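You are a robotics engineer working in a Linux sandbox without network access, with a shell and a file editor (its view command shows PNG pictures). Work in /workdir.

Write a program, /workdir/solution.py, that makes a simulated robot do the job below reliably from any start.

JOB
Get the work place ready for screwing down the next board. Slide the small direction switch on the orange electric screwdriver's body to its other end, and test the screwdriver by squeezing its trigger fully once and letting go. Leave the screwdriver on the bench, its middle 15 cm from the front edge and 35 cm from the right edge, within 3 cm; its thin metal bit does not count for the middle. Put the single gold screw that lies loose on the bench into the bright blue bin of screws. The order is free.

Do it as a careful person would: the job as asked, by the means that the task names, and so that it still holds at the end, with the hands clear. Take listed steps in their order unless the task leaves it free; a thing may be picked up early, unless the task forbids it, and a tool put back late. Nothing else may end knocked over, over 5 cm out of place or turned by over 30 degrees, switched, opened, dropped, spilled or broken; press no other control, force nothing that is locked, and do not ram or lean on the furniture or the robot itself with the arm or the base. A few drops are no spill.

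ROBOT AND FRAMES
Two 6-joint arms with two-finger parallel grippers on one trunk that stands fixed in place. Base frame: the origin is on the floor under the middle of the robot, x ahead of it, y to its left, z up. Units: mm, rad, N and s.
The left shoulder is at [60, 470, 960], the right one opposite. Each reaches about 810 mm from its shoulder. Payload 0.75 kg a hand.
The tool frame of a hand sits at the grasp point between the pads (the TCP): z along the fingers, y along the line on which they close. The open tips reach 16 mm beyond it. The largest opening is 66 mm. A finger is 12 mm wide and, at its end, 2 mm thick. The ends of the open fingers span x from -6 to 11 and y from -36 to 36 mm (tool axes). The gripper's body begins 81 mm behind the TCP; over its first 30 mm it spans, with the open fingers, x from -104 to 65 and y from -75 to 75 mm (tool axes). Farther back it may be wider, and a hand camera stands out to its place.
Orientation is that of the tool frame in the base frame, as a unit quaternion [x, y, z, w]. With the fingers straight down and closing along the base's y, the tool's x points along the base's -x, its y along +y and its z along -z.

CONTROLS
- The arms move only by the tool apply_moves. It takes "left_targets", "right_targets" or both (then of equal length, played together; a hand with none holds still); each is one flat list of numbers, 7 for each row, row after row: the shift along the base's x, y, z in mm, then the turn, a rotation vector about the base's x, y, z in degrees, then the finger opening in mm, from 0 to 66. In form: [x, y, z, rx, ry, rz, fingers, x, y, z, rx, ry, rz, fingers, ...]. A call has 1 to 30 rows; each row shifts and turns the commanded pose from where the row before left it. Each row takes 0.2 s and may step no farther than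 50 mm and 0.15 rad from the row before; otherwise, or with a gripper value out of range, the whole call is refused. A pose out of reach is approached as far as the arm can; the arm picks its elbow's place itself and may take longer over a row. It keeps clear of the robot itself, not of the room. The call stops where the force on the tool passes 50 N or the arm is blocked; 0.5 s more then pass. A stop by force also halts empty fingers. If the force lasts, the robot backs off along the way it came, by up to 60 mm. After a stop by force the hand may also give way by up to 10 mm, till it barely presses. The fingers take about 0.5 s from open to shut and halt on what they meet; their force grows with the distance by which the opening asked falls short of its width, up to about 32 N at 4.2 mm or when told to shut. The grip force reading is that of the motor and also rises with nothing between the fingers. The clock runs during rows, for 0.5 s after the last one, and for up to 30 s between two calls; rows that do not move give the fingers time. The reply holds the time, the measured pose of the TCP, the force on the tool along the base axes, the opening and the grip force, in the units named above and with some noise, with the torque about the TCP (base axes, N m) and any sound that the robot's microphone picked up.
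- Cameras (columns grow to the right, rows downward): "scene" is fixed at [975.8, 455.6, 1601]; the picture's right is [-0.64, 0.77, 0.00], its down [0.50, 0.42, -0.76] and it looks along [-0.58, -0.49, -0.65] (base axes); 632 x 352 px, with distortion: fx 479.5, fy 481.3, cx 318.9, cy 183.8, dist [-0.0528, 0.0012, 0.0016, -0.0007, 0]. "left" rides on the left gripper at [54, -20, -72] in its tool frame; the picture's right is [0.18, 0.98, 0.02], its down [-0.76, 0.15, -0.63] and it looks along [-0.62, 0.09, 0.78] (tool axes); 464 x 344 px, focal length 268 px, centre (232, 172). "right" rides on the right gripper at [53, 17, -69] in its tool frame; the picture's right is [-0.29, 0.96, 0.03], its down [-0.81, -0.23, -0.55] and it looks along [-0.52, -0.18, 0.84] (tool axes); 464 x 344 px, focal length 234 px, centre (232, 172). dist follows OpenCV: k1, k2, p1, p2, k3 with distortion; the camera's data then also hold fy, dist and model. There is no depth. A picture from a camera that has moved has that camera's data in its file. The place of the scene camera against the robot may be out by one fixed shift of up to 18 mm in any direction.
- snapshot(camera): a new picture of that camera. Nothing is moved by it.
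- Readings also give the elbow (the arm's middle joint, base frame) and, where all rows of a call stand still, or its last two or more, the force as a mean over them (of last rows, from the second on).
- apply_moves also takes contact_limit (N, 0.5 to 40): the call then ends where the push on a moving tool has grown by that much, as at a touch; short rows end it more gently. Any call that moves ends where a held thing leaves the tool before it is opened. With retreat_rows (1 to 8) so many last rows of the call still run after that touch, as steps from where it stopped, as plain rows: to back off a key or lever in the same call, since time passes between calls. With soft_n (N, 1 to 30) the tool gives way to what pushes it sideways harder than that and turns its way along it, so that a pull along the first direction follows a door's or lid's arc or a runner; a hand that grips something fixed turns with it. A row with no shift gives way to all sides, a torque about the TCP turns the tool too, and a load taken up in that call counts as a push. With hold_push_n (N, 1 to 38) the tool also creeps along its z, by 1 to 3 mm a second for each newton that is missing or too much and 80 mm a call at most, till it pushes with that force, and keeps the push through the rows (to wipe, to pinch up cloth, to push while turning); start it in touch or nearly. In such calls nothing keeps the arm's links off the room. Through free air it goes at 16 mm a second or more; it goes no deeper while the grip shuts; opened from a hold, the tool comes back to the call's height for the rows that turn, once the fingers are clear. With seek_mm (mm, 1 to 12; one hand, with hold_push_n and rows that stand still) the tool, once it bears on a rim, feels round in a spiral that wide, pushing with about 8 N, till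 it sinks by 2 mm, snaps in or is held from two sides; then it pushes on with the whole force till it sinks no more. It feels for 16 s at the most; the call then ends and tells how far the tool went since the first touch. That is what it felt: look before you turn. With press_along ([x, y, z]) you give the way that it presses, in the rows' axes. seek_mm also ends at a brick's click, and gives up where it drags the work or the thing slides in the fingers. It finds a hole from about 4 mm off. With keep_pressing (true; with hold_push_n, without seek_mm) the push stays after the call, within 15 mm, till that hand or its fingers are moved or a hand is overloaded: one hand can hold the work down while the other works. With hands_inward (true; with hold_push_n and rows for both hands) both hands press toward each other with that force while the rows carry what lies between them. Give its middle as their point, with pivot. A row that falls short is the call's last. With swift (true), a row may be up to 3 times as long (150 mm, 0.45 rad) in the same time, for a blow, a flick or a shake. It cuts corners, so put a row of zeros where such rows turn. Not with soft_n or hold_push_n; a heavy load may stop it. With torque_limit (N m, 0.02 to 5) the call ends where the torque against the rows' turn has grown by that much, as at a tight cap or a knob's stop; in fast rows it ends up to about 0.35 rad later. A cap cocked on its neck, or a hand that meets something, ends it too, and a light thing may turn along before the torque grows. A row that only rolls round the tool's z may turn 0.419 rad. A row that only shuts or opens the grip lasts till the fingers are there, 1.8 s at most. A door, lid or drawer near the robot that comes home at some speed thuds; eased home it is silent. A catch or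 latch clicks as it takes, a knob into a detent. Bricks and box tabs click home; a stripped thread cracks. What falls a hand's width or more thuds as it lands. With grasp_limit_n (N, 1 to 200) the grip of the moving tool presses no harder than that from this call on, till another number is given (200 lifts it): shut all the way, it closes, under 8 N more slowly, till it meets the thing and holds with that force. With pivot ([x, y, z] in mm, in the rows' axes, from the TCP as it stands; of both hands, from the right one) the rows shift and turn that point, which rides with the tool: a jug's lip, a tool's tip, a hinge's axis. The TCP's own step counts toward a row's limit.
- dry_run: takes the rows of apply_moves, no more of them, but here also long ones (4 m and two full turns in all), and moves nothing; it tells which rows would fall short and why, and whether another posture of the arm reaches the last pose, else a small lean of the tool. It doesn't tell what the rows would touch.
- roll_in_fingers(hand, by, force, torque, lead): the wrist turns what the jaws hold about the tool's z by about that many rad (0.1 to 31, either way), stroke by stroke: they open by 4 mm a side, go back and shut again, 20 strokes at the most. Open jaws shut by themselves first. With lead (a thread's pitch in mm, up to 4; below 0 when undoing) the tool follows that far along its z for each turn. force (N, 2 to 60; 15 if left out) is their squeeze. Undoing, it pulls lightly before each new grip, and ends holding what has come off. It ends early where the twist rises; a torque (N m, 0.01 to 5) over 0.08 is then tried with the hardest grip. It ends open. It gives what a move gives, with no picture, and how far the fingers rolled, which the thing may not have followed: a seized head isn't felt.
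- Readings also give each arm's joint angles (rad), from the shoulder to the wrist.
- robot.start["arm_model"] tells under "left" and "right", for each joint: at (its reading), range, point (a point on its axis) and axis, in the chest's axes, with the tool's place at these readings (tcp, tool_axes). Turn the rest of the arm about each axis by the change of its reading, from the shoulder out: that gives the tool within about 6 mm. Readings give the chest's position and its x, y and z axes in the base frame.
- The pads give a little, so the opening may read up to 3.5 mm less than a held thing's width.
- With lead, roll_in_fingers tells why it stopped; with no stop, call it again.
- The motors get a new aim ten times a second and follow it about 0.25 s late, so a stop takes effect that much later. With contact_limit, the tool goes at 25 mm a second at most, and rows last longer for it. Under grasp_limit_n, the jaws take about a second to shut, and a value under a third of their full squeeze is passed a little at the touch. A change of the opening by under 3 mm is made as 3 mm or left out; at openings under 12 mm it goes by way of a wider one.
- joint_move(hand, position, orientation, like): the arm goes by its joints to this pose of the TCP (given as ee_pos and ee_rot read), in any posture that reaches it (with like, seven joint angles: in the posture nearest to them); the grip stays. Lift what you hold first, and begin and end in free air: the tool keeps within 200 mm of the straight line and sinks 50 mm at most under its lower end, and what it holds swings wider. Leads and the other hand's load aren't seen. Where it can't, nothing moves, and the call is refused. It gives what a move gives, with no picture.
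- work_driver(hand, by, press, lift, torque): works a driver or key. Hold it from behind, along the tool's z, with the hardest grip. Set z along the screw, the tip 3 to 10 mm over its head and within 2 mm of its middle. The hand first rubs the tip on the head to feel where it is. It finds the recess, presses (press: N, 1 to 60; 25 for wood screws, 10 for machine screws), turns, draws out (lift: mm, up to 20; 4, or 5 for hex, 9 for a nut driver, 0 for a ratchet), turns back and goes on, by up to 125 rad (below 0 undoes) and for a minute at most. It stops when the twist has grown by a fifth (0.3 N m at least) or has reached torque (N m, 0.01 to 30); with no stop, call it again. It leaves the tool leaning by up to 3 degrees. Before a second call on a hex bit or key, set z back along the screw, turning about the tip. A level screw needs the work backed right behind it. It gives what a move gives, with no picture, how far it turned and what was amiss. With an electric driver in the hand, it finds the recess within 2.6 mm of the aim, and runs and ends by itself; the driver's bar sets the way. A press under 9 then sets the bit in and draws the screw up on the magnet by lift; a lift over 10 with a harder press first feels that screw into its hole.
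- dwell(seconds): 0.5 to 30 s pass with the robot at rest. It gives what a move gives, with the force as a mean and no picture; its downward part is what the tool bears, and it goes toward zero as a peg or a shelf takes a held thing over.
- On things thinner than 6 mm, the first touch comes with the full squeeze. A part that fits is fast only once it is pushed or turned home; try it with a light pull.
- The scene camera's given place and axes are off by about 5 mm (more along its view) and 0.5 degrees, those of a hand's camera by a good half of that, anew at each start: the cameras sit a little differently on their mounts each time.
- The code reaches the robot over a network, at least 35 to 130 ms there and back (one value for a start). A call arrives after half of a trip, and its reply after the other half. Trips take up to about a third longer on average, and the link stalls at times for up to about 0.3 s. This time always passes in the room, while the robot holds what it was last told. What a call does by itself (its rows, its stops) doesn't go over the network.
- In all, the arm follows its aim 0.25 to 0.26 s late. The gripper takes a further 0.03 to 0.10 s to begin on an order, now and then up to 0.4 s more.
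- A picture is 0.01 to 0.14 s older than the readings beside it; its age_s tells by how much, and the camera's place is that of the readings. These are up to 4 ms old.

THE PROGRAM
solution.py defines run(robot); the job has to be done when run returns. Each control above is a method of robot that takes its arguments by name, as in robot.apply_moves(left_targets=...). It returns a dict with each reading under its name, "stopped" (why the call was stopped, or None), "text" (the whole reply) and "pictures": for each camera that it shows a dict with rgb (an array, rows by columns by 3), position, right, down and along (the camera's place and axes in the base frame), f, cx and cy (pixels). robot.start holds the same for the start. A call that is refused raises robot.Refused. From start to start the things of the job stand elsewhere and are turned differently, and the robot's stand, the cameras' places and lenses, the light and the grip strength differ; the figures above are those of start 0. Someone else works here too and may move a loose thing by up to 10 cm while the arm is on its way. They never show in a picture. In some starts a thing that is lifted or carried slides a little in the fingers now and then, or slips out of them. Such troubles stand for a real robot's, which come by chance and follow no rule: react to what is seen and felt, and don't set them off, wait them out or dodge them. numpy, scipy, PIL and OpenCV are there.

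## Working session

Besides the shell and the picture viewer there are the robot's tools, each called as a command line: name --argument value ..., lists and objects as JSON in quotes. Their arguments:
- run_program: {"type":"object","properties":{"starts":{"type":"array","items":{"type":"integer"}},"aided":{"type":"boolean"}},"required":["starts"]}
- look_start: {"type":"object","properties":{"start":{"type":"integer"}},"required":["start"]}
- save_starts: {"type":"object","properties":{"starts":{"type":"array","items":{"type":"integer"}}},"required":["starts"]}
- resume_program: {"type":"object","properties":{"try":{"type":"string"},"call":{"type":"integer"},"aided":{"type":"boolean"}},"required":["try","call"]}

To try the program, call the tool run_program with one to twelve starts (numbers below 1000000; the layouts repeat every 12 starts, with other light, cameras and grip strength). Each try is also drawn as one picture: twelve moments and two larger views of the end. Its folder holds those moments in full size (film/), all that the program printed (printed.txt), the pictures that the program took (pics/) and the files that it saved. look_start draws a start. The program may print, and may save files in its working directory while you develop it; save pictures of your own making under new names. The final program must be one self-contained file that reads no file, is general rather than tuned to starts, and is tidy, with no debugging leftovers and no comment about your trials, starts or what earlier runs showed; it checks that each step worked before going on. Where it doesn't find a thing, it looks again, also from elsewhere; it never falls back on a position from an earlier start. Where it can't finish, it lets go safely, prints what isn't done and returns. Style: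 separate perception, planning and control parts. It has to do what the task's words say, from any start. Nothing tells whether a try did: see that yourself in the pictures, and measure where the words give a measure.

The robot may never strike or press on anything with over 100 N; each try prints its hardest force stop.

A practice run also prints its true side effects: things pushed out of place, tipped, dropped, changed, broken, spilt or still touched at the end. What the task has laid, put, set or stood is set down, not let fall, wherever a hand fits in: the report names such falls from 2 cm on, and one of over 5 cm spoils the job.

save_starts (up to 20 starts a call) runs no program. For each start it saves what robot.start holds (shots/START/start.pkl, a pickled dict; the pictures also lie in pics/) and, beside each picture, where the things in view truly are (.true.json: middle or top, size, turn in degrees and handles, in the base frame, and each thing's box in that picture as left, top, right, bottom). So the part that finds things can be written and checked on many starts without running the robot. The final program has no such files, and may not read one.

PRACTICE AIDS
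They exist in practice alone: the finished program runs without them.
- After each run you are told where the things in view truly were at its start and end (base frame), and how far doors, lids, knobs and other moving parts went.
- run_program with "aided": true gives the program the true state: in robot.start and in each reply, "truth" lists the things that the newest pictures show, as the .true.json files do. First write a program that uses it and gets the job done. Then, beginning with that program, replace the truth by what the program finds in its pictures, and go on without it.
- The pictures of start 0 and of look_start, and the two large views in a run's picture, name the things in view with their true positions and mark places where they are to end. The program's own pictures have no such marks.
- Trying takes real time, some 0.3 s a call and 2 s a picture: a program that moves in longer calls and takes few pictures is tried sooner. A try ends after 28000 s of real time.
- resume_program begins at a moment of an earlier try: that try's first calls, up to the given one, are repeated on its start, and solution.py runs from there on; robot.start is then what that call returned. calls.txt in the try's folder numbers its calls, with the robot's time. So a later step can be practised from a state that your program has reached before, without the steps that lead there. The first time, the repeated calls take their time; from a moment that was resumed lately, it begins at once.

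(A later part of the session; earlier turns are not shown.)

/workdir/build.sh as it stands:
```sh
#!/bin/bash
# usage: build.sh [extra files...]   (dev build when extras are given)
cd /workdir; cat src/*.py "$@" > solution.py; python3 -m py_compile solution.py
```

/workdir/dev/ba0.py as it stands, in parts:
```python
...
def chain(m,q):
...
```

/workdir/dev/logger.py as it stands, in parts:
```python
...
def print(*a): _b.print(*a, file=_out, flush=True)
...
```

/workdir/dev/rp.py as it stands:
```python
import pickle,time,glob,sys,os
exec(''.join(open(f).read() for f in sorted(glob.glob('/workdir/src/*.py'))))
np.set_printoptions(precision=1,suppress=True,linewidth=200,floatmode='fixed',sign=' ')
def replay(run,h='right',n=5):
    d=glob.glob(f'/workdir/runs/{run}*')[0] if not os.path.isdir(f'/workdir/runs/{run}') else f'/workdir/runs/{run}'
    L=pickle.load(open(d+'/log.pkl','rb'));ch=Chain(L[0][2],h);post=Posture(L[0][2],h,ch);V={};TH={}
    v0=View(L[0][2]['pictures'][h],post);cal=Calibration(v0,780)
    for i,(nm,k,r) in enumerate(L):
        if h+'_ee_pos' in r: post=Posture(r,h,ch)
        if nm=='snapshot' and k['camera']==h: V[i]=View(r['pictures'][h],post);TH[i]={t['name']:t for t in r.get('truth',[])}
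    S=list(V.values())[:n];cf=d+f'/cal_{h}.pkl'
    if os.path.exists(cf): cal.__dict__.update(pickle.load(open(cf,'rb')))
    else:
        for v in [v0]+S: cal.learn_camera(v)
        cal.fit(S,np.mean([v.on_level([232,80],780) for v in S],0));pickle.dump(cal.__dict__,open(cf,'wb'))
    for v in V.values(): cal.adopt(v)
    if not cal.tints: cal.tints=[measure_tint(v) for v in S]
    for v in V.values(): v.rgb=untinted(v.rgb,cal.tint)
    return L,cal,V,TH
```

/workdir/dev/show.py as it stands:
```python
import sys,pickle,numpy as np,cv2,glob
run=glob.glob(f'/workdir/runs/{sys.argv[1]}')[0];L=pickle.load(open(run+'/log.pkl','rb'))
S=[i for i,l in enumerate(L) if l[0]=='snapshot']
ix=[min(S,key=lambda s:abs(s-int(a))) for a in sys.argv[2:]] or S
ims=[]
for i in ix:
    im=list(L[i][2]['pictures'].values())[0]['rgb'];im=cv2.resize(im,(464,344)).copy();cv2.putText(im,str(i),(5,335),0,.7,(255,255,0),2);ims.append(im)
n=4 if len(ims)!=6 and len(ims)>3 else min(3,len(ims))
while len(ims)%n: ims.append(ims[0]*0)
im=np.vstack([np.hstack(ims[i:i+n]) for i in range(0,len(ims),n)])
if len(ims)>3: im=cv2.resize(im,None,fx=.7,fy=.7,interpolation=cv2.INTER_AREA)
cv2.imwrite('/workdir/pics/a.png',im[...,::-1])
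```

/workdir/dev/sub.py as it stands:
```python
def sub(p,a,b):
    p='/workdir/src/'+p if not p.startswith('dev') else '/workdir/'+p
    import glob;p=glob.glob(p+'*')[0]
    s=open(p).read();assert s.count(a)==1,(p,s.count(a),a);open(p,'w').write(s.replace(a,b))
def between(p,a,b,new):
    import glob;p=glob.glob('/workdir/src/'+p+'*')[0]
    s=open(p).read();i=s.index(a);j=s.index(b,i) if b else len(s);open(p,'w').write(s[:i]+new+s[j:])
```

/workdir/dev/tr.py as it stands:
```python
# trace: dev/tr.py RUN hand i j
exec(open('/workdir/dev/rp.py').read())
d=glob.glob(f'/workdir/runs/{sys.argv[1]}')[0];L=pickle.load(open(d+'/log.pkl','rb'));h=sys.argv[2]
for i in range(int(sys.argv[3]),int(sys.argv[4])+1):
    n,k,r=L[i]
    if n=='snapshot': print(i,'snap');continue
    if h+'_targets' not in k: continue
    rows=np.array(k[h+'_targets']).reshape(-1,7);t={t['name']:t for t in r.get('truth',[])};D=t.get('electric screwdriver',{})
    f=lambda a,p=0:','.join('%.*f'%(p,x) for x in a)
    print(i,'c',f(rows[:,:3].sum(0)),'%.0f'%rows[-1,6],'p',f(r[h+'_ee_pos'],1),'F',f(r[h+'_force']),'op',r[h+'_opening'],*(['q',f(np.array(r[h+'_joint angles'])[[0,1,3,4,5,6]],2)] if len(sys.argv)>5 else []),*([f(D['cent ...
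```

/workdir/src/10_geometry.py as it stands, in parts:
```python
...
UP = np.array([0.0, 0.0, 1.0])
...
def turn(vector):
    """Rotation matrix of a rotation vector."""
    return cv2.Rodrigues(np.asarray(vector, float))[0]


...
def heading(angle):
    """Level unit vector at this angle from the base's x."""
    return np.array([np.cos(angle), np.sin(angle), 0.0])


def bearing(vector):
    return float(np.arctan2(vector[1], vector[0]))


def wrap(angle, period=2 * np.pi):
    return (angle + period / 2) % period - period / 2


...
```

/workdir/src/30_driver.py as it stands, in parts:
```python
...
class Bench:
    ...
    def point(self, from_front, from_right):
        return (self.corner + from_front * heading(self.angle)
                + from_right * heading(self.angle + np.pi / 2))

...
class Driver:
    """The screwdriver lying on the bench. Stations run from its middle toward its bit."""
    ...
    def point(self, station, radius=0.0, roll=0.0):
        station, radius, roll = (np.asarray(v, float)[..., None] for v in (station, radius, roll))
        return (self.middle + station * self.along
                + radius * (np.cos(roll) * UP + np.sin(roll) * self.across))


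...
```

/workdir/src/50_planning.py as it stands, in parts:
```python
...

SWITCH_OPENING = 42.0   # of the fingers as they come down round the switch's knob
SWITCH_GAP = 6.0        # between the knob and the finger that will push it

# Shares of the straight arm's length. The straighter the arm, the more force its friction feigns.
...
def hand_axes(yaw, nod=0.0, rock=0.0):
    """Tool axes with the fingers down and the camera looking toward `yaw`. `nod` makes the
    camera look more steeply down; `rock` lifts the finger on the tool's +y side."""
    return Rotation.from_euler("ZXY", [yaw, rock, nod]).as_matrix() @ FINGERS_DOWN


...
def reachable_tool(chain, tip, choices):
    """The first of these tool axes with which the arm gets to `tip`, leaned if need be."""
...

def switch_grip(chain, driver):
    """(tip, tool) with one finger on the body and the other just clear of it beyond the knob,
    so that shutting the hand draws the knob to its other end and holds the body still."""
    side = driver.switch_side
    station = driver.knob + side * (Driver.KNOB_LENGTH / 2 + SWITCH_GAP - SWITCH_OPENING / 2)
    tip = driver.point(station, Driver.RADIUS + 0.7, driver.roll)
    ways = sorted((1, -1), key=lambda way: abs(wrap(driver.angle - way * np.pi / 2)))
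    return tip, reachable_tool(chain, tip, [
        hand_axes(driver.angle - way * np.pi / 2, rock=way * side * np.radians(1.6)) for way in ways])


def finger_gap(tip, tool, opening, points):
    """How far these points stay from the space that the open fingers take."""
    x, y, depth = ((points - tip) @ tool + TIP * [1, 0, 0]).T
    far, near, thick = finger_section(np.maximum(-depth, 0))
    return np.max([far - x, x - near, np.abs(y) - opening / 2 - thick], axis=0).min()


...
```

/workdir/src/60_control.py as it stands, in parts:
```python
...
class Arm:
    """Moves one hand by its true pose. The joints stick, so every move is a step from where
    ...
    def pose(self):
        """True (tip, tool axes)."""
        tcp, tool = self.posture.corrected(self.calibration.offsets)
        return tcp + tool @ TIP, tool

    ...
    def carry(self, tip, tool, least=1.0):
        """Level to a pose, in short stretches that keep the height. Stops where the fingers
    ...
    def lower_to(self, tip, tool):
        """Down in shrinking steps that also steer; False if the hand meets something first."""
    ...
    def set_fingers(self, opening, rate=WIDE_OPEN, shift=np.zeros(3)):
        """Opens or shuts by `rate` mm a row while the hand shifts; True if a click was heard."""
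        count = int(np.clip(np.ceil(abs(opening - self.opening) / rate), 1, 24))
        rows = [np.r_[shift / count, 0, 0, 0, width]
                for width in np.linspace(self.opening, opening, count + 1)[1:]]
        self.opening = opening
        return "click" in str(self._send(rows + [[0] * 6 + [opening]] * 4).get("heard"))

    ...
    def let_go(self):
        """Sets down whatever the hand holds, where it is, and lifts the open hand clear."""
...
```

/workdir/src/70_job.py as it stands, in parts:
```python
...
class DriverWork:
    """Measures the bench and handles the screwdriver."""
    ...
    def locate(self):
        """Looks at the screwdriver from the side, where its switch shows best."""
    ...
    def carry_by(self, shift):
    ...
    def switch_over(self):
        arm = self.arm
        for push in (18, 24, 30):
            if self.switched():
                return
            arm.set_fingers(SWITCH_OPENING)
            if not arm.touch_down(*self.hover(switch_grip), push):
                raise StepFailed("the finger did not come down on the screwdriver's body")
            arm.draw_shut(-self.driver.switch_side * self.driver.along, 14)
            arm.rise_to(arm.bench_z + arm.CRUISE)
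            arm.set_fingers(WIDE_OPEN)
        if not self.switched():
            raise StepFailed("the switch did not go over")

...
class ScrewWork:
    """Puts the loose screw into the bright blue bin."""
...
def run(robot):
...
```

```bash
cd /workdir && cat dev/sub.py && python3 - <<'E'
exec(open('/workdir/dev/sub.py').read())
sub('50','''SWITCH_OPENING = 42.0   # of the fingers as they come down round the switch's knob
SWITCH_GAP = 6.0        # between the knob and the finger that will push it
''','''SWITCH_GAP = 6.0        # between the switch's knob and the finger that will push it
SWITCH_CLEARANCE = 1.2  # of that finger over the body
''')
between('50','def switch_grip(chain, driver):','def finger_gap(','''def switch_opening(driver):
    """Of the fingers round the knob; narrower where the body ends soon beyond it."""
    return 42.0 if driver.switch_side > 0 else 30.0


def switch_grip(chain, driver):
    """(tip, tool) with one finger on the body and the other just clear of it beyond the knob,
    so that shutting the hand draws the knob to its other end and holds the body still."""
    side, opening = driver.switch_side, switch_opening(driver)
    station = driver.knob + side * (Driver.KNOB_LENGTH / 2 + SWITCH_GAP - opening / 2)
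    tip = driver.point(station, Driver.RADIUS + SWITCH_CLEARANCE / 2, driver.roll)
    ways = sorted((1, -1), key=lambda way: abs(wrap(driver.angle - way * np.pi / 2)))
    return tip, reachable_tool(chain, tip, [
        hand_axes(driver.angle - way * np.pi / 2, rock=way * side * SWITCH_CLEARANCE / opening)
        for way in ways])


''')
sub('70','arm.set_fingers(SWITCH_OPENING)','arm.set_fingers(switch_opening(self.driver))')
sub('70','self.driver.along, 14)','self.driver.along, 10)')
E
sed -n '/def switch_opening/,/def finger_gap/p' src/50_planning.py
cat > dev/back.py <<'E'
# ---- development: slide the switch back and forth, turning the driver between
_sw = DriverWork.switch_over; _m = [0]
def _turn_driver(s, a):
    s.locate()
    s.arm.carry = lambda tip, tool, least: Arm.carry(s.arm, tip, turn(UP * np.radians(a)) @ tool, least)
    s.arm.lower_to = lambda tip, tool: Arm.lower_to(s.arm, tip, s.arm.pose[1] if s.arm.holding else tool)
    try: s.carry_by(np.array([1.0, 1.0, 0]))
    except StepFailed: pass
    del s.arm.carry, s.arm.lower_to
    s.arm.let_go(); s.driver = replace(s.driver, angle=s.driver.angle + np.radians(a))
def _sw2(s):
    _sw(s)
    if not _m[0]:
        _m[0] = 1
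        for a in (0, -28, 0, 56, 0):
            if a: _turn_driver(s, a)
            print('BACK', a, len(LOG.log)); s.first_knob = None; _sw(s)
DriverWork.switch_over = _sw2
ScrewWork.survey = ScrewWork.put_away = lambda s: None
E
./build.sh dev/logger.py dev/back.py
```

```text
def sub(p,a,b):
    p='/workdir/src/'+p if not p.startswith('dev') else '/workdir/'+p
    import glob;p=glob.glob(p+'*')[0]
    s=open(p).read();assert s.count(a)==1,(p,s.count(a),a);open(p,'w').write(s.replace(a,b))
def between(p,a,b,new):
    import glob;p=glob.glob('/workdir/src/'+p+'*')[0]
    s=open(p).read();i=s.index(a);j=s.index(b,i) if b else len(s);open(p,'w').write(s[:i]+new+s[j:])
def switch_opening(driver):
    """Of the fingers round the knob; narrower where the body ends soon beyond it."""
    return 42.0 if driver.switch_side > 0 else 30.0


def switch_grip(chain, driver):
    """(tip, tool) with one finger on the body and the other just clear of it beyond the knob,
    so that shutting the hand draws the knob to its other end and holds the body still."""
    side, opening = driver.switch_side, switch_opening(driver)
    station = driver.knob + side * (Driver.KNOB_LENGTH / 2 + SWITCH_GAP - opening / 2)
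    tip = driver.point(station, Driver.RADIUS + SWITCH_CLEARANCE / 2, driver.roll)
    ways = sorted((1, -1), key=lambda way: abs(wrap(driver.angle - way * np.pi / 2)))
    return tip, reachable_tool(chain, tip, [
        hand_axes(driver.angle - way * np.pi / 2, rock=way * side * SWITCH_CLEARANCE / opening)
        for way in ways])


def finger_gap(tip, tool, opening, points):
```

run_program --starts '[63,88,68,86]' --aided true

```text
start 63: the program ran to its end; ended at 544 s after 473 calls; force stops 1, the hardest at 50 N; side effects: none; picture: runs/021_start63/film.png
truly, at the start (base frame, mm): screwdriver trigger middle [607.0, -270.0, 796.0], turned to -0.0 degrees (shut 0.0, open 6.0); electric screwdriver middle [589.0, -318.0, 796.0], turned -86.0 degrees; teal mat top [547.0, -245.0, 774.0], turned -86.0 degrees; bright blue parts bin middle [590.0, 284.0, 797.0], turned 74.0 degrees; torque ring middle [578.0, -218.0, 796.0], turned to -0.0 degrees (shut -60.0, open 60.0); screwdriver bit middle [575.0, -176.0, 796.0], turned to -0.0 degrees (shut 0.0, open 360.0)
truly, at the end (base frame, mm): screwdriver trigger middle [582.0, -198.0, 796.0], turned to -0.0 degrees (shut 0.0, open 6.0); electric screwdriver middle [546.0, -235.0, 796.0], turned -109.0 degrees; bright blue parts bin middle [590.0, 284.0, 797.0], turned 74.0 degrees; torque ring middle [576.0, -139.0, 796.0], turned to -0.0 degrees (shut -60.0, open 60.0)
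truly, parts that move: screwdriver trigger turns from 0 (shut) to 6 (open) degrees: -0 at the start, -0 to 6 on the way, -0 at the end; torque ring turns from -60 (shut) to 60 (open) degrees: -0 at the start, -0 to -0 on the way, -0 at the end; screwdriver bit turns from 0 (shut) to 360 (open) degrees: -0 at the start, -0 to 9721.4 on the way, 9721.4 at the end; direction switch slides from 0 (shut) to 9 (open) mm: 0 at the start, 0 to 9 on the way, 0 at the end; air screwdriver bit turns from 0 (shut) to 360 (open) degrees: 0 at the start, 0 to 0 on the way, 0 at the end

start 88: the program ran to its end; ended at 475 s after 413 calls; force stops 0; side effects: none; picture: runs/021_start88/film.png
truly, at the start (base frame, mm): direction switch middle [512.0, -246.0, 819.0], slid to 0.0 (shut 0.0, open 9.0); screwdriver trigger middle [536.0, -203.0, 795.0], turned to -0.0 degrees (shut 0.0, open 6.0); electric screwdriver middle [515.0, -250.0, 795.0], turned -89.0 degrees; teal mat top [497.0, -230.0, 773.0], turned -89.0 degrees; thin stray screw middle [404.0, 140.0, 775.0], turned -89.0 degrees; bright blue parts bin middle [429.0, 285.0, 796.0], turned -59.0 degrees; torque ring middle [510.0, -149.0, 795.0], turned to -0.0 degrees (shut -60.0, open 60.0); screwdriver bit middle [509.0, -108.0, 795.0], turned to 0.0 degrees (shut 0.0, open 360.0)
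truly, at the end (base frame, mm): direction switch middle [493.0, -215.0, 819.0], slid to 0.0 (shut 0.0, open 9.0); screwdriver trigger middle [494.0, -165.0, 795.0], turned to -0.0 degrees (shut 0.0, open 6.0); electric screwdriver middle [498.0, -217.0, 795.0], turned -61.0 degrees; teal mat top [497.0, -230.0, 773.0], turned -89.0 degrees; bright blue parts bin middle [429.0, 285.0, 796.0], turned -59.0 degrees; torque ring middle [446.0, -131.0, 795.0], turned to -0.0 degrees (shut -60.0, open 60.0); screwdriver bit middle [425.0, -95.0, 795.0], turned to 14428.2 degrees (shut 0.0, open 360.0)
truly, parts that move: direction switch slides from 0 (shut) to 9 (open) mm: 0 at the start, 0 to 9 on the way, 0 at the end; screwdriver trigger turns from 0 (shut) to 6 (open) degrees: -0 at the start, -0 to 6 on the way, -0 at the end; torque ring turns from -60 (shut) to 60 (open) degrees: -0 at the start, -0 to -0 on the way, -0 at the end; screwdriver bit turns from 0 (shut) to 360 (open) degrees: 0 at the start, 0 to 14428.2 on the way, 14428.2 at the end

start 68: the program ran to its end; ended at 455 s after 369 calls; force stops 0; side effects: none; picture: runs/021_start68/film.png
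truly, at the start (base frame, mm): direction switch middle [443.0, -149.0, 819.0], slid to 0.0 (shut 0.0, open 9.0); screwdriver trigger middle [467.0, -105.0, 795.0], turned to -0.0 degrees (shut 0.0, open 6.0); electric screwdriver middle [446.0, -153.0, 795.0], turned -88.0 degrees; teal mat top [400.0, -262.0, 773.0], turned -88.0 degrees; thin stray screw middle [301.0, 106.0, 775.0], turned -88.0 degrees; bright blue parts bin middle [299.0, 211.0, 796.0], turned -104.0 degrees; screwdriver bit middle [438.0, -10.0, 795.0], turned to -0.0 degrees (shut 0.0, open 360.0); torque ring middle [440.0, -52.0, 795.0], turned to -0.0 degrees (shut -60.0, open 60.0); air screwdriver bit middle [692.0, 119.0, 781.0], turned to 0.0 degrees (shut 0.0, open 360.0)
truly, at the end (base frame, mm): direction switch middle [397.0, -246.0, 819.0], slid to 0.0 (shut 0.0, open 9.0); screwdriver trigger middle [395.0, -197.0, 795.0], turned to -0.0 degrees (shut 0.0, open 6.0); electric screwdriver middle [402.0, -248.0, 795.0], turned -57.0 degrees; teal mat top [400.0, -262.0, 773.0], turned -88.0 degrees; thin stray screw middle [301.0, 106.0, 775.0], turned -88.0 degrees; bright blue parts bin middle [299.0, 211.0, 796.0], turned -104.0 degrees; torque ring middle [345.0, -165.0, 795.0], turned to -0.0 degrees (shut -60.0, open 60.0); screwdriver bit middle [322.0, -130.0, 795.0], turned to 15382.8 degrees (shut 0.0, open 360.0); power board middle [678.0, 346.0, 812.0], turned -85.0 degrees
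truly, parts that move: direction switch slides from 0 (shut) to 9 (open) mm: 0 at the start, 0 to 9 on the way, 0 at the end; screwdriver trigger turns from 0 (shut) to 6 (open) degrees: -0 at the start, -0 to 6 on the way, -0 at the end; screwdriver bit turns from 0 (shut) to 360 (open) degrees: -0 at the start, -0 to 15382.8 on the way, 15382.8 at the end; torque ring turns from -60 (shut) to 60 (open) degrees: -0 at the start, -0 to -0 on the way, -0 at the end; air screwdriver bit turns from 0 (shut) to 360 (open) degrees: 0 at the start, 0 to 0 on the way, 0 at the end

start 86: the program ran to its end; ended at 490 s after 401 calls; force stops 0; side effects: none; picture: runs/021_start86/film.png
truly, at the start (base frame, mm): screwdriver trigger middle [528.0, -270.0, 805.0], turned to -0.0 degrees (shut 0.0, open 6.0); electric screwdriver middle [502.0, -316.0, 805.0], turned -94.0 degrees; teal mat top [487.0, -248.0, 783.0], turned -94.0 degrees; bright blue parts bin middle [538.0, 332.0, 806.0], turned -75.0 degrees; torque ring middle [506.0, -215.0, 805.0], turned to 0.0 degrees (shut -60.0, open 60.0); screwdriver bit middle [509.0, -174.0, 805.0], turned to -0.0 degrees (shut 0.0, open 360.0)
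truly, at the end (base frame, mm): direction switch middle [483.0, -240.0, 829.0], slid to 0.0 (shut 0.0, open 9.0); screwdriver trigger middle [525.0, -213.0, 805.0], turned to -0.0 degrees (shut 0.0, open 6.0); electric screwdriver middle [484.0, -245.0, 805.0], turned -117.0 degrees; teal mat top [487.0, -248.0, 783.0], turned -94.0 degrees; bright blue parts bin middle [538.0, 332.0, 806.0], turned -75.0 degrees; torque ring middle [528.0, -154.0, 805.0], turned to 0.0 degrees (shut -60.0, open 60.0); screwdriver bit middle [547.0, -117.0, 805.0], turned to 12095.4 degrees (shut 0.0, open 360.0)
truly, parts that move: screwdriver trigger turns from 0 (shut) to 6 (open) degrees: -0 at the start, -0 to 6 on the way, -0 at the end; torque ring turns from -60 (shut) to 60 (open) degrees: 0 at the start, 0 to 0 on the way, 0 at the end; screwdriver bit turns from 0 (shut) to 360 (open) degrees: -0 at the start, -0 to 12095.4 on the way, 12095.4 at the end; direction switch slides from 0 (shut) to 9 (open) mm: 0 at the start, 0 to 9 on the way, 0 at the end; air screwdriver bit turns from 0 (shut) to 360 (open) degrees: 0 at the start, 0 to 0 on the way, 0 at the end
```

```bash
cd /workdir && for r in 63 88 68 86; do cut -c1-70 runs/021_start$r/o.txt | sed 's/TEXT//; s/heard: //' | tr '\n' ';'; echo; done;  python3 - <<'E'
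import subprocess,re
for r in (63,88):
    t=open(f'/workdir/runs/021_start{r}/o.txt').read()
    cl=[int(x) for x in re.findall(r'TEXT (\d+) heard: click',t)]
    for c in (cl[1],cl[3],cl[5]):
        print(r,c);print(subprocess.run(['python3','dev/tr.py',f'021_start{r}','right',str(c-5),str(c+1)],capture_output=True,text=True).stdout)
E
```

```text
 104 click;BACK 0 114; 147 click;BACK -28 192; 224 click;BACK 0 233;STOP 359 stopped in row 3 (right hand): the force on the tool passed i;trouble 366 the switch did not go over; 401 click; 427 click;The job is done.;
 88 click;BACK 0 97; 133 click;BACK -28 178; 216 click;BACK 0 225; 259 click;BACK 56 305; 341 click;BACK 0 349; 381 click; 406 click;The job is done.;
 84 click;BACK 0 93; 118 click;BACK -28 165; 190 click;BACK 0 199; 230 click;BACK 56 274; 301 click;BACK 0 310; 337 click; 362 click;The job is done.;
 80 click;BACK 0 89; 121 click;BACK -28 166; 198 click;BACK 0 207; 239 click; 242 click;trouble 340 the switch did not go over; 370 click; 394 click;The job is done.;Traceback (most recent call last):
  File "<stdin>", line 5, in <module>
IndexError: list index out of range
```

```bash
cd /workdir && python3 dev/tr.py 021_start63 right 244 278 q; echo; python3 dev/tr.py 021_start86 right 218 246 q; python3 dev/show.py 021_start63 235 242 278 282; cp pics/a.png pics/b.png; python3 dev/show.py 021_start86 209 215 249 256
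```

```text
244 c 0,-0,-2 30 p 548.2,-234.6,838.6 F 7,4,4 op 29.8 q 0.44,0.76,1.15,0.03,1.19,0.84 549,-235,796 9.0
245 c -0,-1,-1 30 p 548.1,-234.7,837.8 F 6,4,6 op 29.8 q 0.44,0.76,1.15,0.03,1.18,0.84 549,-235,796 9.0
246 c 0,-1,-1 30 p 549.1,-236.7,837.1 F 2,1,5 op 29.8 q 0.43,0.76,1.15,0.03,1.18,0.83 549,-235,796 9.0
247 c -1,2,-2 30 p 548.2,-237.1,835.6 F -13,-6,2 op 29.5 q 0.43,0.76,1.16,0.03,1.18,0.83 549,-235,796 9.0
248 c -0,-0,-2 30 p 548.2,-237.1,835.6 F -19,-8,3 op 29.5 q 0.43,0.76,1.16,0.03,1.18,0.83 549,-235,796 9.0
249 c -0,-0,-2 30 p 548.2,-237.1,835.6 F -14,-7,4 op 29.5 q 0.43,0.76,1.16,0.03,1.18,0.83 549,-235,796 9.0
250 c -0,-0,-2 30 p 548.4,-237.0,835.5 F 1,0,9 op 29.8 q 0.43,0.76,1.16,0.03,1.18,0.83 549,-235,796 9.0
251 c -0,-0,-1 30 p 548.5,-236.9,835.5 F 4,1,10 op 30.0 q 0.44,0.76,1.16,0.03,1.18,0.83 549,-235,796 9.0
252 c -0,-0,-1 30 p 548.6,-236.8,835.5 F 3,1,12 op 30.2 q 0.44,0.76,1.16,0.03,1.18,0.83 549,-235,796 9.0
253 c -0,-0,-1 30 p 549.0,-236.4,835.3 F 12,4,17 op 30.5 q 0.44,0.76,1.16,0.03,1.18,0.83 549,-235,796 9.0
254 c -1,-1,-1 30 p 548.9,-236.4,835.3 F 12,5,18 op 30.5 q 0.44,0.76,1.16,0.03,1.17,0.83 549,-235,796 9.0
255 c -1,-1,-1 30 p 548.8,-236.5,835.4 F 12,6,19 op 30.2 q 0.44,0.75,1.17,0.03,1.16,0.83 549,-235,796 9.0
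256 c -1,-1,-1 30 p 548.8,-236.6,835.5 F 14,6,20 op 30.2 q 0.44,0.75,1.18,0.03,1.16,0.83 549,-235,796 9.0
257 c -1,-1,-1 30 p 548.7,-236.8,835.5 F 14,6,21 op 30.0 q 0.43,0.75,1.18,0.03,1.15,0.83 549,-235,796 9.0
258 c -1,-1,-1 30 p 548.6,-236.9,835.6 F 12,7,20 op 30.0 q 0.43,0.74,1.19,0.03,1.14,0.83 549,-235,796 9.0
259 c -1,-1,-1 30 p 548.3,-237.4,835.9 F 14,7,22 op 30.0 q 0.43,0.74,1.20,0.03,1.13,0.83 549,-235,796 9.0
260 c -0,-0,-1 30 p 548.3,-237.4,835.9 F 13,7,21 op 30.0 q 0.43,0.74,1.20,0.03,1.13,0.83 549,-235,796 9.0
261 c -0,-0,-1 30 p 548.3,-237.5,836.0 F 14,7,25 op 30.0 q 0.43,0.73,1.21,0.03,1.12,0.83 549,-235,796 9.0
262 c 1,2,0 26 p 547.7,-238.6,835.6 F 1,0,24 op 26.6 q 0.43,0.73,1.21,0.03,1.12,0.83 549,-235,796 9.0
263 c 1,2,0 22 p 546.9,-240.3,835.3 F -24,-14,21 op 22.8 q 0.43,0.73,1.21,0.02,1.13,0.83 549,-235,796 9.0
264 c 1,2,0 18 p 548.7,-242.0,835.5 F -26,-16,21 op 19.4 q 0.43,0.74,1.20,0.01,1.14,0.84 550,-235,796 9.0
265 c 1,2,0 14 p 551.3,-244.4,836.1 F -24,-17,22 op 16.3 q 0.43,0.74,1.19,0.01,1.15,0.84 552,-235,796 9.0
266 c 1,2,0 10 p 553.4,-244.8,836.2 F -25,-20,24 op 13.0 q 0.43,0.75,1.18,0.00,1.15,0.84 553,-235,796 9.0
267 c -7,-16,0 17 p 547.6,-241.2,835.5 F 17,8,22 op 16.6 q 0.43,0.72,1.23,0.03,1.10,0.83 550,-234,796 9.0
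268 c 3,1,14 17 p 547.1,-241.3,835.8 F 16,9,11 op 16.3 q 0.43,0.72,1.24,0.03,1.10,0.83 550,-234,796 9.0
269 c 0,1,63 17 p 535.6,-247.5,864.8 F -3,-2,-9 op 16.8 q 0.43,0.68,1.19,0.03,1.25,0.82 546,-239,796 9.0
270 c 12,7,34 17 p 550.9,-240.8,897.4 F -2,-1,-9 op 16.8 q 0.43,0.66,1.12,0.03,1.27,0.83 546,-239,796 9.0
271 c 0,0,0 66 p 551.7,-240.7,899.7 F 12,4,-4 op 65.8 q 0.43,0.66,1.11,0.03,1.28,0.83 546,-239,796 9.0
272 c -8,-12,16 66 p 545.2,-250.8,919.7 F -7,-1,-8 op 65.8 q 0.40,0.66,1.05,0.06,1.42,0.79 546,-239,796 9.0
273 snap
274 c 0,0,0 30 p 545.2,-250.8,921.0 F -7,-2,-8 op 29.8 q 0.40,0.66,1.04,0.06,1.42,0.79 546,-239,796 9.0
275 c -1,14,-23 30 p 544.6,-238.4,914.2 F -11,-6,1 op 29.8 q 0.43,0.67,1.04,0.03,1.39,0.81 546,-239,796 9.0
276 c -0,1,-32 30 p 545.6,-235.8,886.3 F 6,3,6 op 29.8 q 0.44,0.71,1.07,0.03,1.34,0.81 546,-239,796 9.0
277 c -1,-2,-17 30 p 544.3,-236.1,870.1 F 6,2,6 op 29.8 q 0.44,0.73,1.09,0.03,1.31,0.81 546,-239,796 9.0
278 c 1,-2,-8 30 p 543.9,-237.2,860.8 F -6,-4,2 op 29.8 q 0.44,0.74,1.09,0.03,1.30,0.81 546,-239,796 9.0

218 c -1,1,-3 30 p 495.6,-240.6,847.3 F -6,-3,3 op 30.0 q 0.51,0.64,1.33,-0.07,1.22,1.11 494,-240,805 9.0
219 c 0,1,-2 30 p 497.1,-239.2,846.8 F 2,0,6 op 30.0 q 0.51,0.64,1.33,-0.07,1.21,1.11 494,-240,805 9.0
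220 c -1,-0,-2 30 p 496.3,-238.8,845.3 F 4,1,5 op 30.0 q 0.51,0.64,1.34,-0.07,1.20,1.10 494,-240,805 9.0
221 c -0,0,-1 30 p 495.6,-238.3,844.1 F 3,2,4 op 30.0 q 0.51,0.64,1.34,-0.07,1.20,1.10 494,-240,805 9.0
222 c 1,-1,-1 30 p 495.8,-238.1,843.7 F 6,4,9 op 29.8 q 0.51,0.64,1.34,-0.07,1.20,1.10 494,-240,805 9.0
223 c 0,-1,-1 30 p 496.0,-237.9,843.7 F 2,2,10 op 29.5 q 0.51,0.64,1.34,-0.07,1.20,1.10 494,-240,805 9.0
224 c 0,-1,-1 30 p 496.9,-237.2,843.6 F 9,7,13 op 29.3 q 0.51,0.64,1.34,-0.06,1.19,1.10 494,-239,806 9.0
225 c -1,-2,-2 30 p 496.4,-237.9,843.4 F 10,7,16 op 29.3 q 0.51,0.64,1.35,-0.06,1.18,1.10 494,-239,805 9.0
226 c -0,-1,-1 30 p 496.2,-238.3,843.3 F 9,8,16 op 29.3 q 0.51,0.64,1.36,-0.06,1.18,1.09 494,-240,805 9.0
227 c -0,-1,-1 30 p 496.2,-238.3,843.3 F 8,9,17 op 29.3 q 0.51,0.64,1.36,-0.06,1.18,1.09 494,-240,805 9.0
228 c -0,-1,-1 30 p 496.5,-237.9,843.2 F 8,7,20 op 29.3 q 0.51,0.64,1.36,-0.06,1.17,1.09 494,-239,805 9.0
229 c -1,-1,-2 30 p 496.1,-238.3,843.2 F 7,8,18 op 29.3 q 0.51,0.63,1.37,-0.06,1.17,1.09 494,-240,805 9.0
230 c -0,-1,-1 30 p 496.3,-238.3,843.1 F 8,8,20 op 29.3 q 0.51,0.63,1.37,-0.06,1.16,1.09 494,-240,805 9.0
231 c -0,-1,-1 30 p 496.1,-238.5,843.2 F 8,8,20 op 29.5 q 0.51,0.63,1.38,-0.06,1.16,1.09 494,-240,805 9.0
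232 c -0,-0,-1 30 p 496.2,-238.4,843.1 F 6,8,22 op 29.3 q 0.51,0.62,1.38,-0.06,1.15,1.09 494,-240,805 9.0
233 c -0,-1,-1 30 p 496.1,-238.4,843.1 F 8,10,23 op 29.3 q 0.51,0.62,1.38,-0.06,1.15,1.09 494,-240,805 9.0
234 c -0,-1,-1 30 p 496.1,-238.3,843.3 F 10,10,25 op 29.8 q 0.51,0.62,1.39,-0.06,1.14,1.09 494,-240,805 9.0
235 c 1,2,0 26 p 495.3,-239.9,843.0 F -19,-8,20 op 26.2 q 0.51,0.62,1.39,-0.06,1.15,1.09 494,-240,805 9.0
236 c 1,2,0 22 p 495.6,-239.2,843.2 F -20,-7,20 op 24.7 q 0.51,0.62,1.38,-0.06,1.15,1.09 494,-240,805 9.0
237 c 1,2,0 18 p 496.9,-237.8,843.0 F -21,-9,20 op 19.4 q 0.51,0.63,1.37,-0.05,1.16,1.09 494,-240,805 7.1
238 c 1,2,0 14 p 497.8,-236.3,842.8 F -21,-9,19 op 15.6 q 0.51,0.64,1.36,-0.05,1.16,1.09 494,-240,805 3.5
239 c 1,2,0 10 p 498.5,-235.3,843.1 F -22,-10,21 op 12.2 q 0.51,0.64,1.35,-0.06,1.17,1.09 494,-240,805 0.0
240 c -4,-7,0 16 p 497.7,-236.7,843.0 F 8,9,25 op 15.6 q 0.51,0.63,1.37,-0.06,1.16,1.09 494,-240,805 0.0
241 c 2,1,12 16 p 497.3,-236.7,843.1 F 13,14,14 op 15.6 q 0.51,0.62,1.38,-0.05,1.14,1.09 494,-240,805 0.0
242 c 1,-0,65 16 p 491.7,-248.1,878.2 F -1,1,-9 op 16.3 q 0.50,0.59,1.31,-0.06,1.32,1.08 494,-240,805 9.0
243 c 6,11,30 16 p 500.2,-238.9,906.5 F -0,-0,-8 op 16.3 q 0.51,0.56,1.27,-0.06,1.32,1.09 494,-240,805 9.0
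244 c 0,0,0 66 p 500.9,-238.3,909.4 F 0,-0,-7 op 65.5 q 0.51,0.56,1.26,-0.06,1.33,1.09 494,-240,805 9.0
245 c -6,-10,16 66 p 496.7,-244.6,926.9 F 18,11,-2 op 65.5 q 0.50,0.51,1.28,-0.05,1.35,1.08 494,-240,805 9.0
246 snap
```

```bash
cd /workdir && python3 - <<'E'
exec(open('/workdir/dev/sub.py').read())
sub('50','''SWITCH_CLEARANCE = 1.2  # of that finger over the body
''','''SWITCH_CLEARANCE = 1.9  # of that finger over the body
PRESSED_LEAN = 0.04     # a hand that bears down hard leans outward by this much
''')
between('50','    tip = driver.point(station, Driver.RADIUS + SWITCH_CLEARANCE / 2','def finger_gap(','''    tip = driver.point(station, Driver.RADIUS + 0.7, driver.roll)
    outward = side * driver.along @ heading(bearing(tip - chain.shoulder))
    rock = side * (SWITCH_CLEARANCE / opening - PRESSED_LEAN * outward)
    ways = sorted((1, -1), key=lambda way: abs(wrap(driver.angle - way * np.pi / 2)))
    return tip, reachable_tool(chain, tip, [hand_axes(driver.angle - way * np.pi / 2, rock=way * rock)
                                            for way in ways])


''')
E
./build.sh dev/logger.py dev/back.py
```

```text
(no output)
```

run_program --starts '[63,86,72]' --aided true

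```text
start 63: the program ran to its end; ended at 565 s after 492 calls; force stops 0; side effects: none; picture: runs/022_start63/film.png
truly, at the start (base frame, mm): screwdriver trigger middle [607.0, -270.0, 796.0], turned to -0.0 degrees (shut 0.0, open 6.0); electric screwdriver middle [589.0, -318.0, 796.0], turned -86.0 degrees; teal mat top [547.0, -245.0, 774.0], turned -86.0 degrees; bright blue parts bin middle [590.0, 284.0, 797.0], turned 74.0 degrees; torque ring middle [578.0, -218.0, 796.0], turned to -0.0 degrees (shut -60.0, open 60.0); screwdriver bit middle [575.0, -176.0, 796.0], turned to -0.0 degrees (shut 0.0, open 360.0)
truly, at the end (base frame, mm): screwdriver trigger middle [583.0, -200.0, 796.0], turned to -0.0 degrees (shut 0.0, open 6.0); electric screwdriver middle [548.0, -238.0, 796.0], turned -108.0 degrees; bright blue parts bin middle [590.0, 284.0, 797.0], turned 74.0 degrees; torque ring middle [576.0, -141.0, 796.0], turned to -0.0 degrees (shut -60.0, open 60.0)
truly, parts that move: screwdriver trigger turns from 0 (shut) to 6 (open) degrees: -0 at the start, -0 to 6 on the way, -0 at the end; torque ring turns from -60 (shut) to 60 (open) degrees: -0 at the start, -0 to -0 on the way, -0 at the end; screwdriver bit turns from 0 (shut) to 360 (open) degrees: -0 at the start, -0 to 9904.7 on the way, 9904.7 at the end; direction switch slides from 0 (shut) to 9 (open) mm: 0 at the start, 0 to 9 on the way, 0 at the end; air screwdriver bit turns from 0 (shut) to 360 (open) degrees: 0 at the start, 0 to 0 on the way, 0 at the end

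start 86: the program ran to its end; ended at 489 s after 406 calls; force stops 0; side effects: none; picture: runs/022_start86/film.png
truly, at the start (base frame, mm): screwdriver trigger middle [528.0, -270.0, 805.0], turned to -0.0 degrees (shut 0.0, open 6.0); electric screwdriver middle [502.0, -316.0, 805.0], turned -94.0 degrees; teal mat top [487.0, -248.0, 783.0], turned -94.0 degrees; bright blue parts bin middle [538.0, 332.0, 806.0], turned -75.0 degrees; torque ring middle [506.0, -215.0, 805.0], turned to 0.0 degrees (shut -60.0, open 60.0); screwdriver bit middle [509.0, -174.0, 805.0], turned to -0.0 degrees (shut 0.0, open 360.0)
truly, at the end (base frame, mm): direction switch middle [488.0, -237.0, 829.0], slid to 0.0 (shut 0.0, open 9.0); screwdriver trigger middle [531.0, -211.0, 805.0], turned to -0.0 degrees (shut 0.0, open 6.0); electric screwdriver middle [489.0, -242.0, 805.0], turned -119.0 degrees; teal mat top [487.0, -248.0, 783.0], turned -94.0 degrees; bright blue parts bin middle [538.0, 332.0, 806.0], turned -75.0 degrees; torque ring middle [535.0, -152.0, 805.0], turned to -0.0 degrees (shut -60.0, open 60.0); screwdriver bit middle [555.0, -116.0, 805.0], turned to 11755.2 degrees (shut 0.0, open 360.0)
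truly, parts that move: screwdriver trigger turns from 0 (shut) to 6 (open) degrees: -0 at the start, -0 to 6 on the way, -0 at the end; torque ring turns from -60 (shut) to 60 (open) degrees: 0 at the start, 0 to 0 on the way, -0 at the end; screwdriver bit turns from 0 (shut) to 360 (open) degrees: -0 at the start, -0 to 11755.2 on the way, 11755.2 at the end; direction switch slides from 0 (shut) to 9 (open) mm: 0 at the start, 0 to 9 on the way, 0 at the end; air screwdriver bit turns from 0 (shut) to 360 (open) degrees: 0 at the start, 0 to 0 on the way, 0 at the end

start 72: the program ran to its end; ended at 499 s after 438 calls; force stops 0; side effects: none; picture: runs/022_start72/film.png
truly, at the start (base frame, mm): screwdriver trigger middle [585.0, -261.0, 804.0], turned to -0.0 degrees (shut 0.0, open 6.0); electric screwdriver middle [560.0, -306.0, 804.0], turned -93.0 degrees; bright blue parts bin middle [474.0, 282.0, 805.0], turned -55.0 degrees; screwdriver bit middle [566.0, -164.0, 804.0], turned to -0.0 degrees (shut 0.0, open 360.0)
truly, at the end (base frame, mm): screwdriver trigger middle [584.0, -256.0, 804.0], turned to -0.0 degrees (shut 0.0, open 6.0); electric screwdriver middle [542.0, -287.0, 804.0], turned -117.0 degrees; bright blue parts bin middle [474.0, 282.0, 805.0], turned -55.0 degrees; torque ring middle [586.0, -196.0, 804.0], turned to -0.0 degrees (shut -60.0, open 60.0); screwdriver bit middle [605.0, -159.0, 804.0], turned to 12029.1 degrees (shut 0.0, open 360.0)
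truly, parts that move: screwdriver trigger turns from 0 (shut) to 6 (open) degrees: -0 at the start, -0 to 6 on the way, -0 at the end; screwdriver bit turns from 0 (shut) to 360 (open) degrees: -0 at the start, -0 to 12029.1 on the way, 12029.1 at the end; torque ring turns from -60 (shut) to 60 (open) degrees: -0 at the start, -0 to -0 on the way, -0 at the end; direction switch slides from 0 (shut) to 9 (open) mm: 0 at the start, 0 to 9 on the way, 0.1 at the end; air screwdriver bit turns from 0 (shut) to 360 (open) degrees: 0 at the start, 0 to 0 on the way, 0 at the end
```

```bash
cd /workdir && for r in 63 86 72; do cut -c1-70 runs/022_start$r/o.txt | sed 's/TEXT//; s/heard: //' | tr '\n' ';'; echo; done
```

```text
 105 click;BACK 0 114; 149 click;BACK -28 197; 231 click;BACK 0 241;trouble 387 the switch did not go over; 424 click; 447 click;The job is done.;
 83 click;BACK 0 92; 126 click;BACK -28 170; 202 click;BACK 0 211; 243 click; 278 click; 285 click; 333 click;trouble 341 the switch did not go over; 373 click; 398 click;The job is done.;
 92 click;BACK 0 101; 135 click;BACK -28 181; 215 click;BACK 0 225; 265 click;trouble 368 the switch did not go over; 405 click; 430 click;The job is done.;
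```

```bash
cd /workdir && python3 dev/tr.py 022_start63 right 143 153 q; echo;python3 dev/tr.py 022_start63 right 226 235 q; echo; python3 dev/tr.py 022_start63 right 252 280 q; echo; python3 dev/tr.py 022_start86 right 237 248 q; python3 dev/tr.py 022_start72 right 259 270 q
```

```text
143 c -1,-0,-1 30 p 544.4,-236.8,835.6 F 12,6,24 op 29.3 q 0.46,0.72,1.24,-0.02,1.09,0.39 547,-236,796 9.0
144 c -1,-1,-1 30 p 544.4,-236.9,835.6 F 11,7,24 op 29.3 q 0.46,0.71,1.25,-0.02,1.09,0.39 547,-236,796 9.0
145 c -1,-1,-1 30 p 544.4,-237.0,835.4 F 11,7,26 op 29.3 q 0.46,0.71,1.25,-0.02,1.08,0.39 547,-236,796 9.0
146 c -0,2,0 26 p 544.1,-235.5,835.5 F 11,6,25 op 26.2 q 0.46,0.71,1.25,-0.02,1.07,0.40 547,-236,796 9.0
147 c -0,2,0 22 p 543.9,-234.1,835.6 F -16,-7,19 op 23.0 q 0.46,0.71,1.25,-0.02,1.08,0.41 547,-236,796 8.2
148 c -0,2,0 18 p 543.7,-232.1,835.3 F -13,-5,20 op 18.7 q 0.46,0.71,1.25,-0.02,1.08,0.41 547,-236,796 3.9
149 c -0,2,0 14 p 543.5,-230.1,835.5 F -7,-2,21 op 14.6 q 0.47,0.71,1.25,-0.02,1.08,0.41 547,-236,796 -0.0
150 c 0,-3,0 19 p 543.9,-231.9,835.4 F -8,-3,22 op 18.5 q 0.46,0.71,1.25,-0.02,1.08,0.41 547,-236,796 0.0
151 c 3,1,14 19 p 543.9,-232.0,835.6 F 2,2,15 op 18.7 q 0.46,0.71,1.25,-0.02,1.08,0.41 547,-236,796 0.0
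152 c 3,1,14 19 p 543.7,-232.3,835.9 F 14,8,6 op 19.0 q 0.46,0.71,1.25,-0.02,1.07,0.41 547,-236,796 0.0
153 c 1,1,63 19 p 538.8,-236.0,876.2 F -4,-2,-8 op 18.7 q 0.46,0.68,1.17,-0.02,1.25,0.39 547,-236,796 0.0

226 c -1,-0,-1 42 p 548.2,-245.1,835.8 F 8,2,24 op 42.5 q 0.41,0.75,1.18,0.07,1.17,0.78 550,-237,796 0.0
227 c -1,-0,-1 42 p 548.1,-245.2,835.9 F 8,2,25 op 42.5 q 0.41,0.74,1.19,0.07,1.16,0.78 550,-237,796 0.0
228 c -1,-2,0 38 p 547.4,-246.6,835.7 F 10,4,25 op 38.9 q 0.41,0.74,1.20,0.07,1.16,0.78 550,-237,796 0.0
229 c -1,-2,0 34 p 546.9,-248.1,835.7 F 11,4,25 op 35.8 q 0.41,0.73,1.21,0.07,1.15,0.78 550,-237,796 0.6
230 c -1,-2,0 30 p 545.7,-250.3,835.6 F 10,4,24 op 31.0 q 0.40,0.73,1.22,0.07,1.15,0.78 550,-237,796 5.4
231 c -1,-2,0 26 p 545.1,-251.8,835.6 F 11,4,23 op 27.4 q 0.40,0.73,1.22,0.07,1.15,0.78 550,-237,796 9.0
232 c 1,3,0 31 p 545.9,-250.2,835.8 F -10,-6,20 op 31.4 q 0.40,0.72,1.22,0.07,1.14,0.78 550,-237,796 9.0
233 c 3,1,13 31 p 546.0,-250.1,835.9 F 6,2,14 op 31.7 q 0.40,0.72,1.22,0.07,1.14,0.78 550,-237,796 9.0
234 c 3,1,13 31 p 545.8,-250.2,836.2 F 17,8,7 op 31.7 q 0.40,0.72,1.23,0.07,1.14,0.78 550,-237,796 9.0
235 c 3,1,13 31 p 545.6,-250.4,836.5 F 22,9,-1 op 31.4 q 0.40,0.72,1.23,0.07,1.14,0.78 550,-237,796 9.0

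252 c 2,0,-5 30 p 546.5,-236.8,838.7 F -18,-8,2 op 30.0 q 0.45,0.76,1.14,-0.01,1.21,0.86 550,-237,796 9.0
253 c 3,0,-1 30 p 550.2,-236.3,837.6 F -9,-3,3 op 30.0 q 0.45,0.77,1.14,-0.01,1.20,0.85 550,-237,796 9.0
254 c -1,-0,-2 30 p 551.3,-236.0,837.7 F 2,0,5 op 30.0 q 0.45,0.77,1.14,-0.01,1.19,0.85 550,-237,796 9.0
255 c -2,-1,-2 30 p 550.3,-237.0,835.8 F 8,3,4 op 30.0 q 0.45,0.77,1.14,-0.01,1.19,0.85 550,-237,796 9.0
256 c -0,-0,-1 30 p 550.2,-236.9,835.4 F 8,3,6 op 30.0 q 0.45,0.77,1.14,-0.01,1.19,0.85 550,-237,796 9.0
257 c 0,-0,-1 30 p 550.2,-236.8,835.3 F 3,2,6 op 29.8 q 0.45,0.77,1.14,-0.01,1.19,0.85 550,-237,796 9.0
258 c 0,-0,-1 30 p 550.5,-236.7,835.3 F 2,1,7 op 29.8 q 0.45,0.77,1.14,-0.01,1.19,0.85 550,-237,796 9.0
259 c -0,-0,-1 30 p 551.1,-236.0,835.3 F 14,6,14 op 29.5 q 0.45,0.77,1.15,-0.01,1.18,0.85 550,-236,796 9.0
260 c -1,-1,-1 30 p 551.0,-236.2,835.2 F 14,7,13 op 29.5 q 0.45,0.76,1.15,-0.01,1.17,0.85 550,-236,796 9.0
261 c -1,-1,-1 30 p 550.9,-236.5,835.2 F 16,8,14 op 29.5 q 0.45,0.76,1.16,-0.01,1.17,0.85 550,-237,796 9.0
262 c -1,-1,-1 30 p 550.6,-237.0,835.2 F 16,9,14 op 29.8 q 0.45,0.76,1.17,-0.01,1.16,0.85 550,-237,796 9.0
263 c -1,-0,-1 30 p 550.5,-237.0,835.2 F 15,8,15 op 29.8 q 0.45,0.75,1.17,-0.01,1.15,0.85 550,-237,796 9.0
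264 c -0,-0,-1 30 p 550.6,-237.0,835.1 F 11,6,17 op 29.8 q 0.45,0.75,1.17,-0.01,1.15,0.85 550,-237,796 9.0
265 c -1,-0,-1 30 p 550.5,-237.1,835.1 F 14,7,17 op 29.8 q 0.45,0.75,1.18,-0.01,1.14,0.85 550,-237,796 9.0
266 c -1,-0,-1 30 p 550.5,-237.0,835.1 F 13,8,19 op 30.0 q 0.45,0.75,1.18,-0.01,1.14,0.85 550,-237,796 9.0
267 c -1,-0,-1 30 p 550.5,-237.0,835.2 F 14,7,20 op 30.0 q 0.45,0.74,1.19,-0.01,1.13,0.85 550,-237,796 9.0
268 c -1,-0,-1 30 p 550.4,-237.1,835.3 F 15,7,20 op 30.0 q 0.45,0.74,1.20,-0.01,1.12,0.85 550,-237,796 9.0
269 c -1,-0,-1 30 p 550.3,-237.2,835.4 F 14,8,20 op 30.0 q 0.45,0.74,1.20,-0.01,1.12,0.85 550,-237,796 9.0
270 c -1,-0,-1 30 p 550.2,-237.3,835.4 F 14,8,22 op 30.0 q 0.45,0.73,1.21,-0.01,1.11,0.85 550,-237,796 9.0
271 c -1,-0,-1 30 p 550.3,-237.3,835.4 F 14,8,22 op 30.0 q 0.45,0.73,1.21,-0.01,1.10,0.85 550,-237,796 9.0
272 c -1,-0,-1 30 p 550.2,-237.4,835.5 F 15,9,23 op 30.0 q 0.45,0.73,1.22,-0.01,1.10,0.85 550,-237,796 9.0
273 c -1,-0,-1 30 p 550.1,-237.5,835.5 F 16,9,25 op 29.8 q 0.45,0.73,1.22,-0.01,1.09,0.85 550,-237,796 9.0
274 c 1,2,0 26 p 549.6,-238.9,835.1 F -2,-1,22 op 26.4 q 0.45,0.72,1.23,-0.02,1.09,0.86 550,-237,796 9.0
275 c 1,2,0 22 p 548.9,-240.3,835.0 F -17,-9,23 op 23.0 q 0.45,0.72,1.23,-0.03,1.10,0.86 550,-236,796 9.0
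276 c 1,2,0 18 p 548.8,-241.6,835.1 F -26,-15,24 op 19.7 q 0.45,0.73,1.23,-0.03,1.10,0.86 550,-236,796 9.0
277 c 1,2,0 14 p 549.5,-242.1,835.0 F -26,-16,24 op 14.6 q 0.45,0.73,1.21,-0.03,1.12,0.86 551,-236,796 9.0
278 c 1,2,0 10 p 550.3,-240.2,834.9 F -27,-16,24 op 10.8 q 0.45,0.74,1.20,-0.03,1.13,0.86 551,-236,796 8.6
279 c -6,-14,0 15 p 550.0,-240.4,835.5 F 19,12,22 op 13.9 q 0.44,0.71,1.25,-0.02,1.07,0.86 551,-236,796 8.9
280 c 3,1,14 15 p 546.8,-239.4,835.9 F 20,13,13 op 13.9 q 0.45,0.70,1.26,-0.01,1.06,0.85 549,-235,796 8.9

237 c -1,-0,-2 30 p 496.6,-238.5,844.5 F 11,7,21 op 29.3 q 0.53,0.66,1.32,-0.10,1.23,1.12 494,-239,805 9.0
238 c -0,-0,-2 30 p 496.7,-238.4,844.4 F 10,6,23 op 29.0 q 0.53,0.66,1.32,-0.10,1.23,1.13 494,-239,805 9.0
239 c -1,-0,-2 30 p 496.7,-238.4,844.4 F 9,6,26 op 28.8 q 0.53,0.65,1.32,-0.10,1.22,1.13 494,-239,805 9.0
240 c 1,2,0 26 p 497.3,-237.0,844.3 F -10,-5,19 op 25.7 q 0.53,0.65,1.32,-0.10,1.22,1.13 494,-239,805 9.0
241 c 1,2,0 22 p 498.3,-235.4,844.4 F -5,-2,18 op 22.1 q 0.53,0.66,1.31,-0.09,1.22,1.13 494,-239,805 6.7
242 c 1,2,0 18 p 499.3,-233.8,844.0 F -11,-8,17 op 18.2 q 0.53,0.67,1.30,-0.09,1.23,1.13 494,-239,805 2.9
243 c 1,2,0 14 p 499.7,-232.4,843.9 F -13,-8,18 op 14.9 q 0.53,0.67,1.29,-0.10,1.24,1.13 494,-239,805 -0.0
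244 c -2,-3,0 19 p 499.3,-233.9,844.1 F 11,8,24 op 18.2 q 0.53,0.67,1.29,-0.10,1.24,1.13 494,-239,805 0.0
245 c 2,1,12 19 p 498.8,-234.3,844.2 F 11,7,14 op 19.2 q 0.53,0.67,1.30,-0.10,1.23,1.13 494,-239,805 0.0
246 c 1,0,66 19 p 491.1,-239.7,878.6 F -2,1,-8 op 19.0 q 0.53,0.64,1.24,-0.10,1.39,1.12 494,-239,805 2.0
247 c 8,5,31 19 p 502.0,-233.3,910.3 F 3,2,-8 op 19.0 q 0.53,0.61,1.18,-0.09,1.42,1.12 494,-239,805 2.0
248 c 0,0,0 66 p 501.9,-232.8,911.2 F 6,4,-6 op 65.5 q 0.53,0.61,1.18,-0.09,1.42,1.12 494,-239,805 2.0
259 c 1,2,0 22 p 549.4,-282.7,842.3 F -13,-6,20 op 23.5 q 0.41,0.70,1.25,-0.12,1.17,0.86 550,-280,804 9.0
260 c 1,2,0 18 p 549.8,-282.2,842.2 F -18,-8,21 op 19.3 q 0.41,0.70,1.24,-0.12,1.18,0.86 550,-280,804 9.0
261 c 1,2,0 14 p 550.7,-280.8,842.2 F -19,-11,20 op 15.0 q 0.41,0.71,1.22,-0.12,1.19,0.86 550,-280,804 8.6
262 c 1,2,0 10 p 551.4,-279.5,842.1 F -19,-10,21 op 11.0 q 0.41,0.72,1.22,-0.12,1.19,0.87 550,-280,804 4.9
263 c -5,-9,0 15 p 550.4,-279.8,842.2 F 19,9,23 op 14.0 q 0.41,0.70,1.25,-0.12,1.15,0.87 550,-280,804 4.9
264 c 3,1,13 15 p 548.3,-278.6,842.5 F 20,11,14 op 13.8 q 0.41,0.69,1.26,-0.12,1.15,0.87 549,-280,804 4.9
265 c 3,-2,66 15 p 541.4,-287.9,874.0 F 0,1,-8 op 15.0 q 0.41,0.68,1.18,-0.12,1.33,0.85 549,-281,804 9.0
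266 c 10,8,35 15 p 553.1,-281.3,907.4 F 1,0,-9 op 15.0 q 0.41,0.64,1.14,-0.12,1.33,0.86 549,-281,804 9.0
267 c 0,0,0 66 p 552.9,-280.3,908.1 F 5,1,-7 op 66.0 q 0.41,0.63,1.14,-0.12,1.33,0.86 549,-281,804 9.0
268 c -5,-7,17 66 p 549.3,-285.5,930.2 F -4,-1,-6 op 66.0 q 0.38,0.63,1.06,-0.06,1.45,0.81 549,-281,804 9.0
269 snap
270 c 0,0,0 30 p 549.4,-285.5,930.9 F 1,1,-4 op 29.9 q 0.38,0.63,1.06,-0.05,1.45,0.81 549,-281,804 9.0
```

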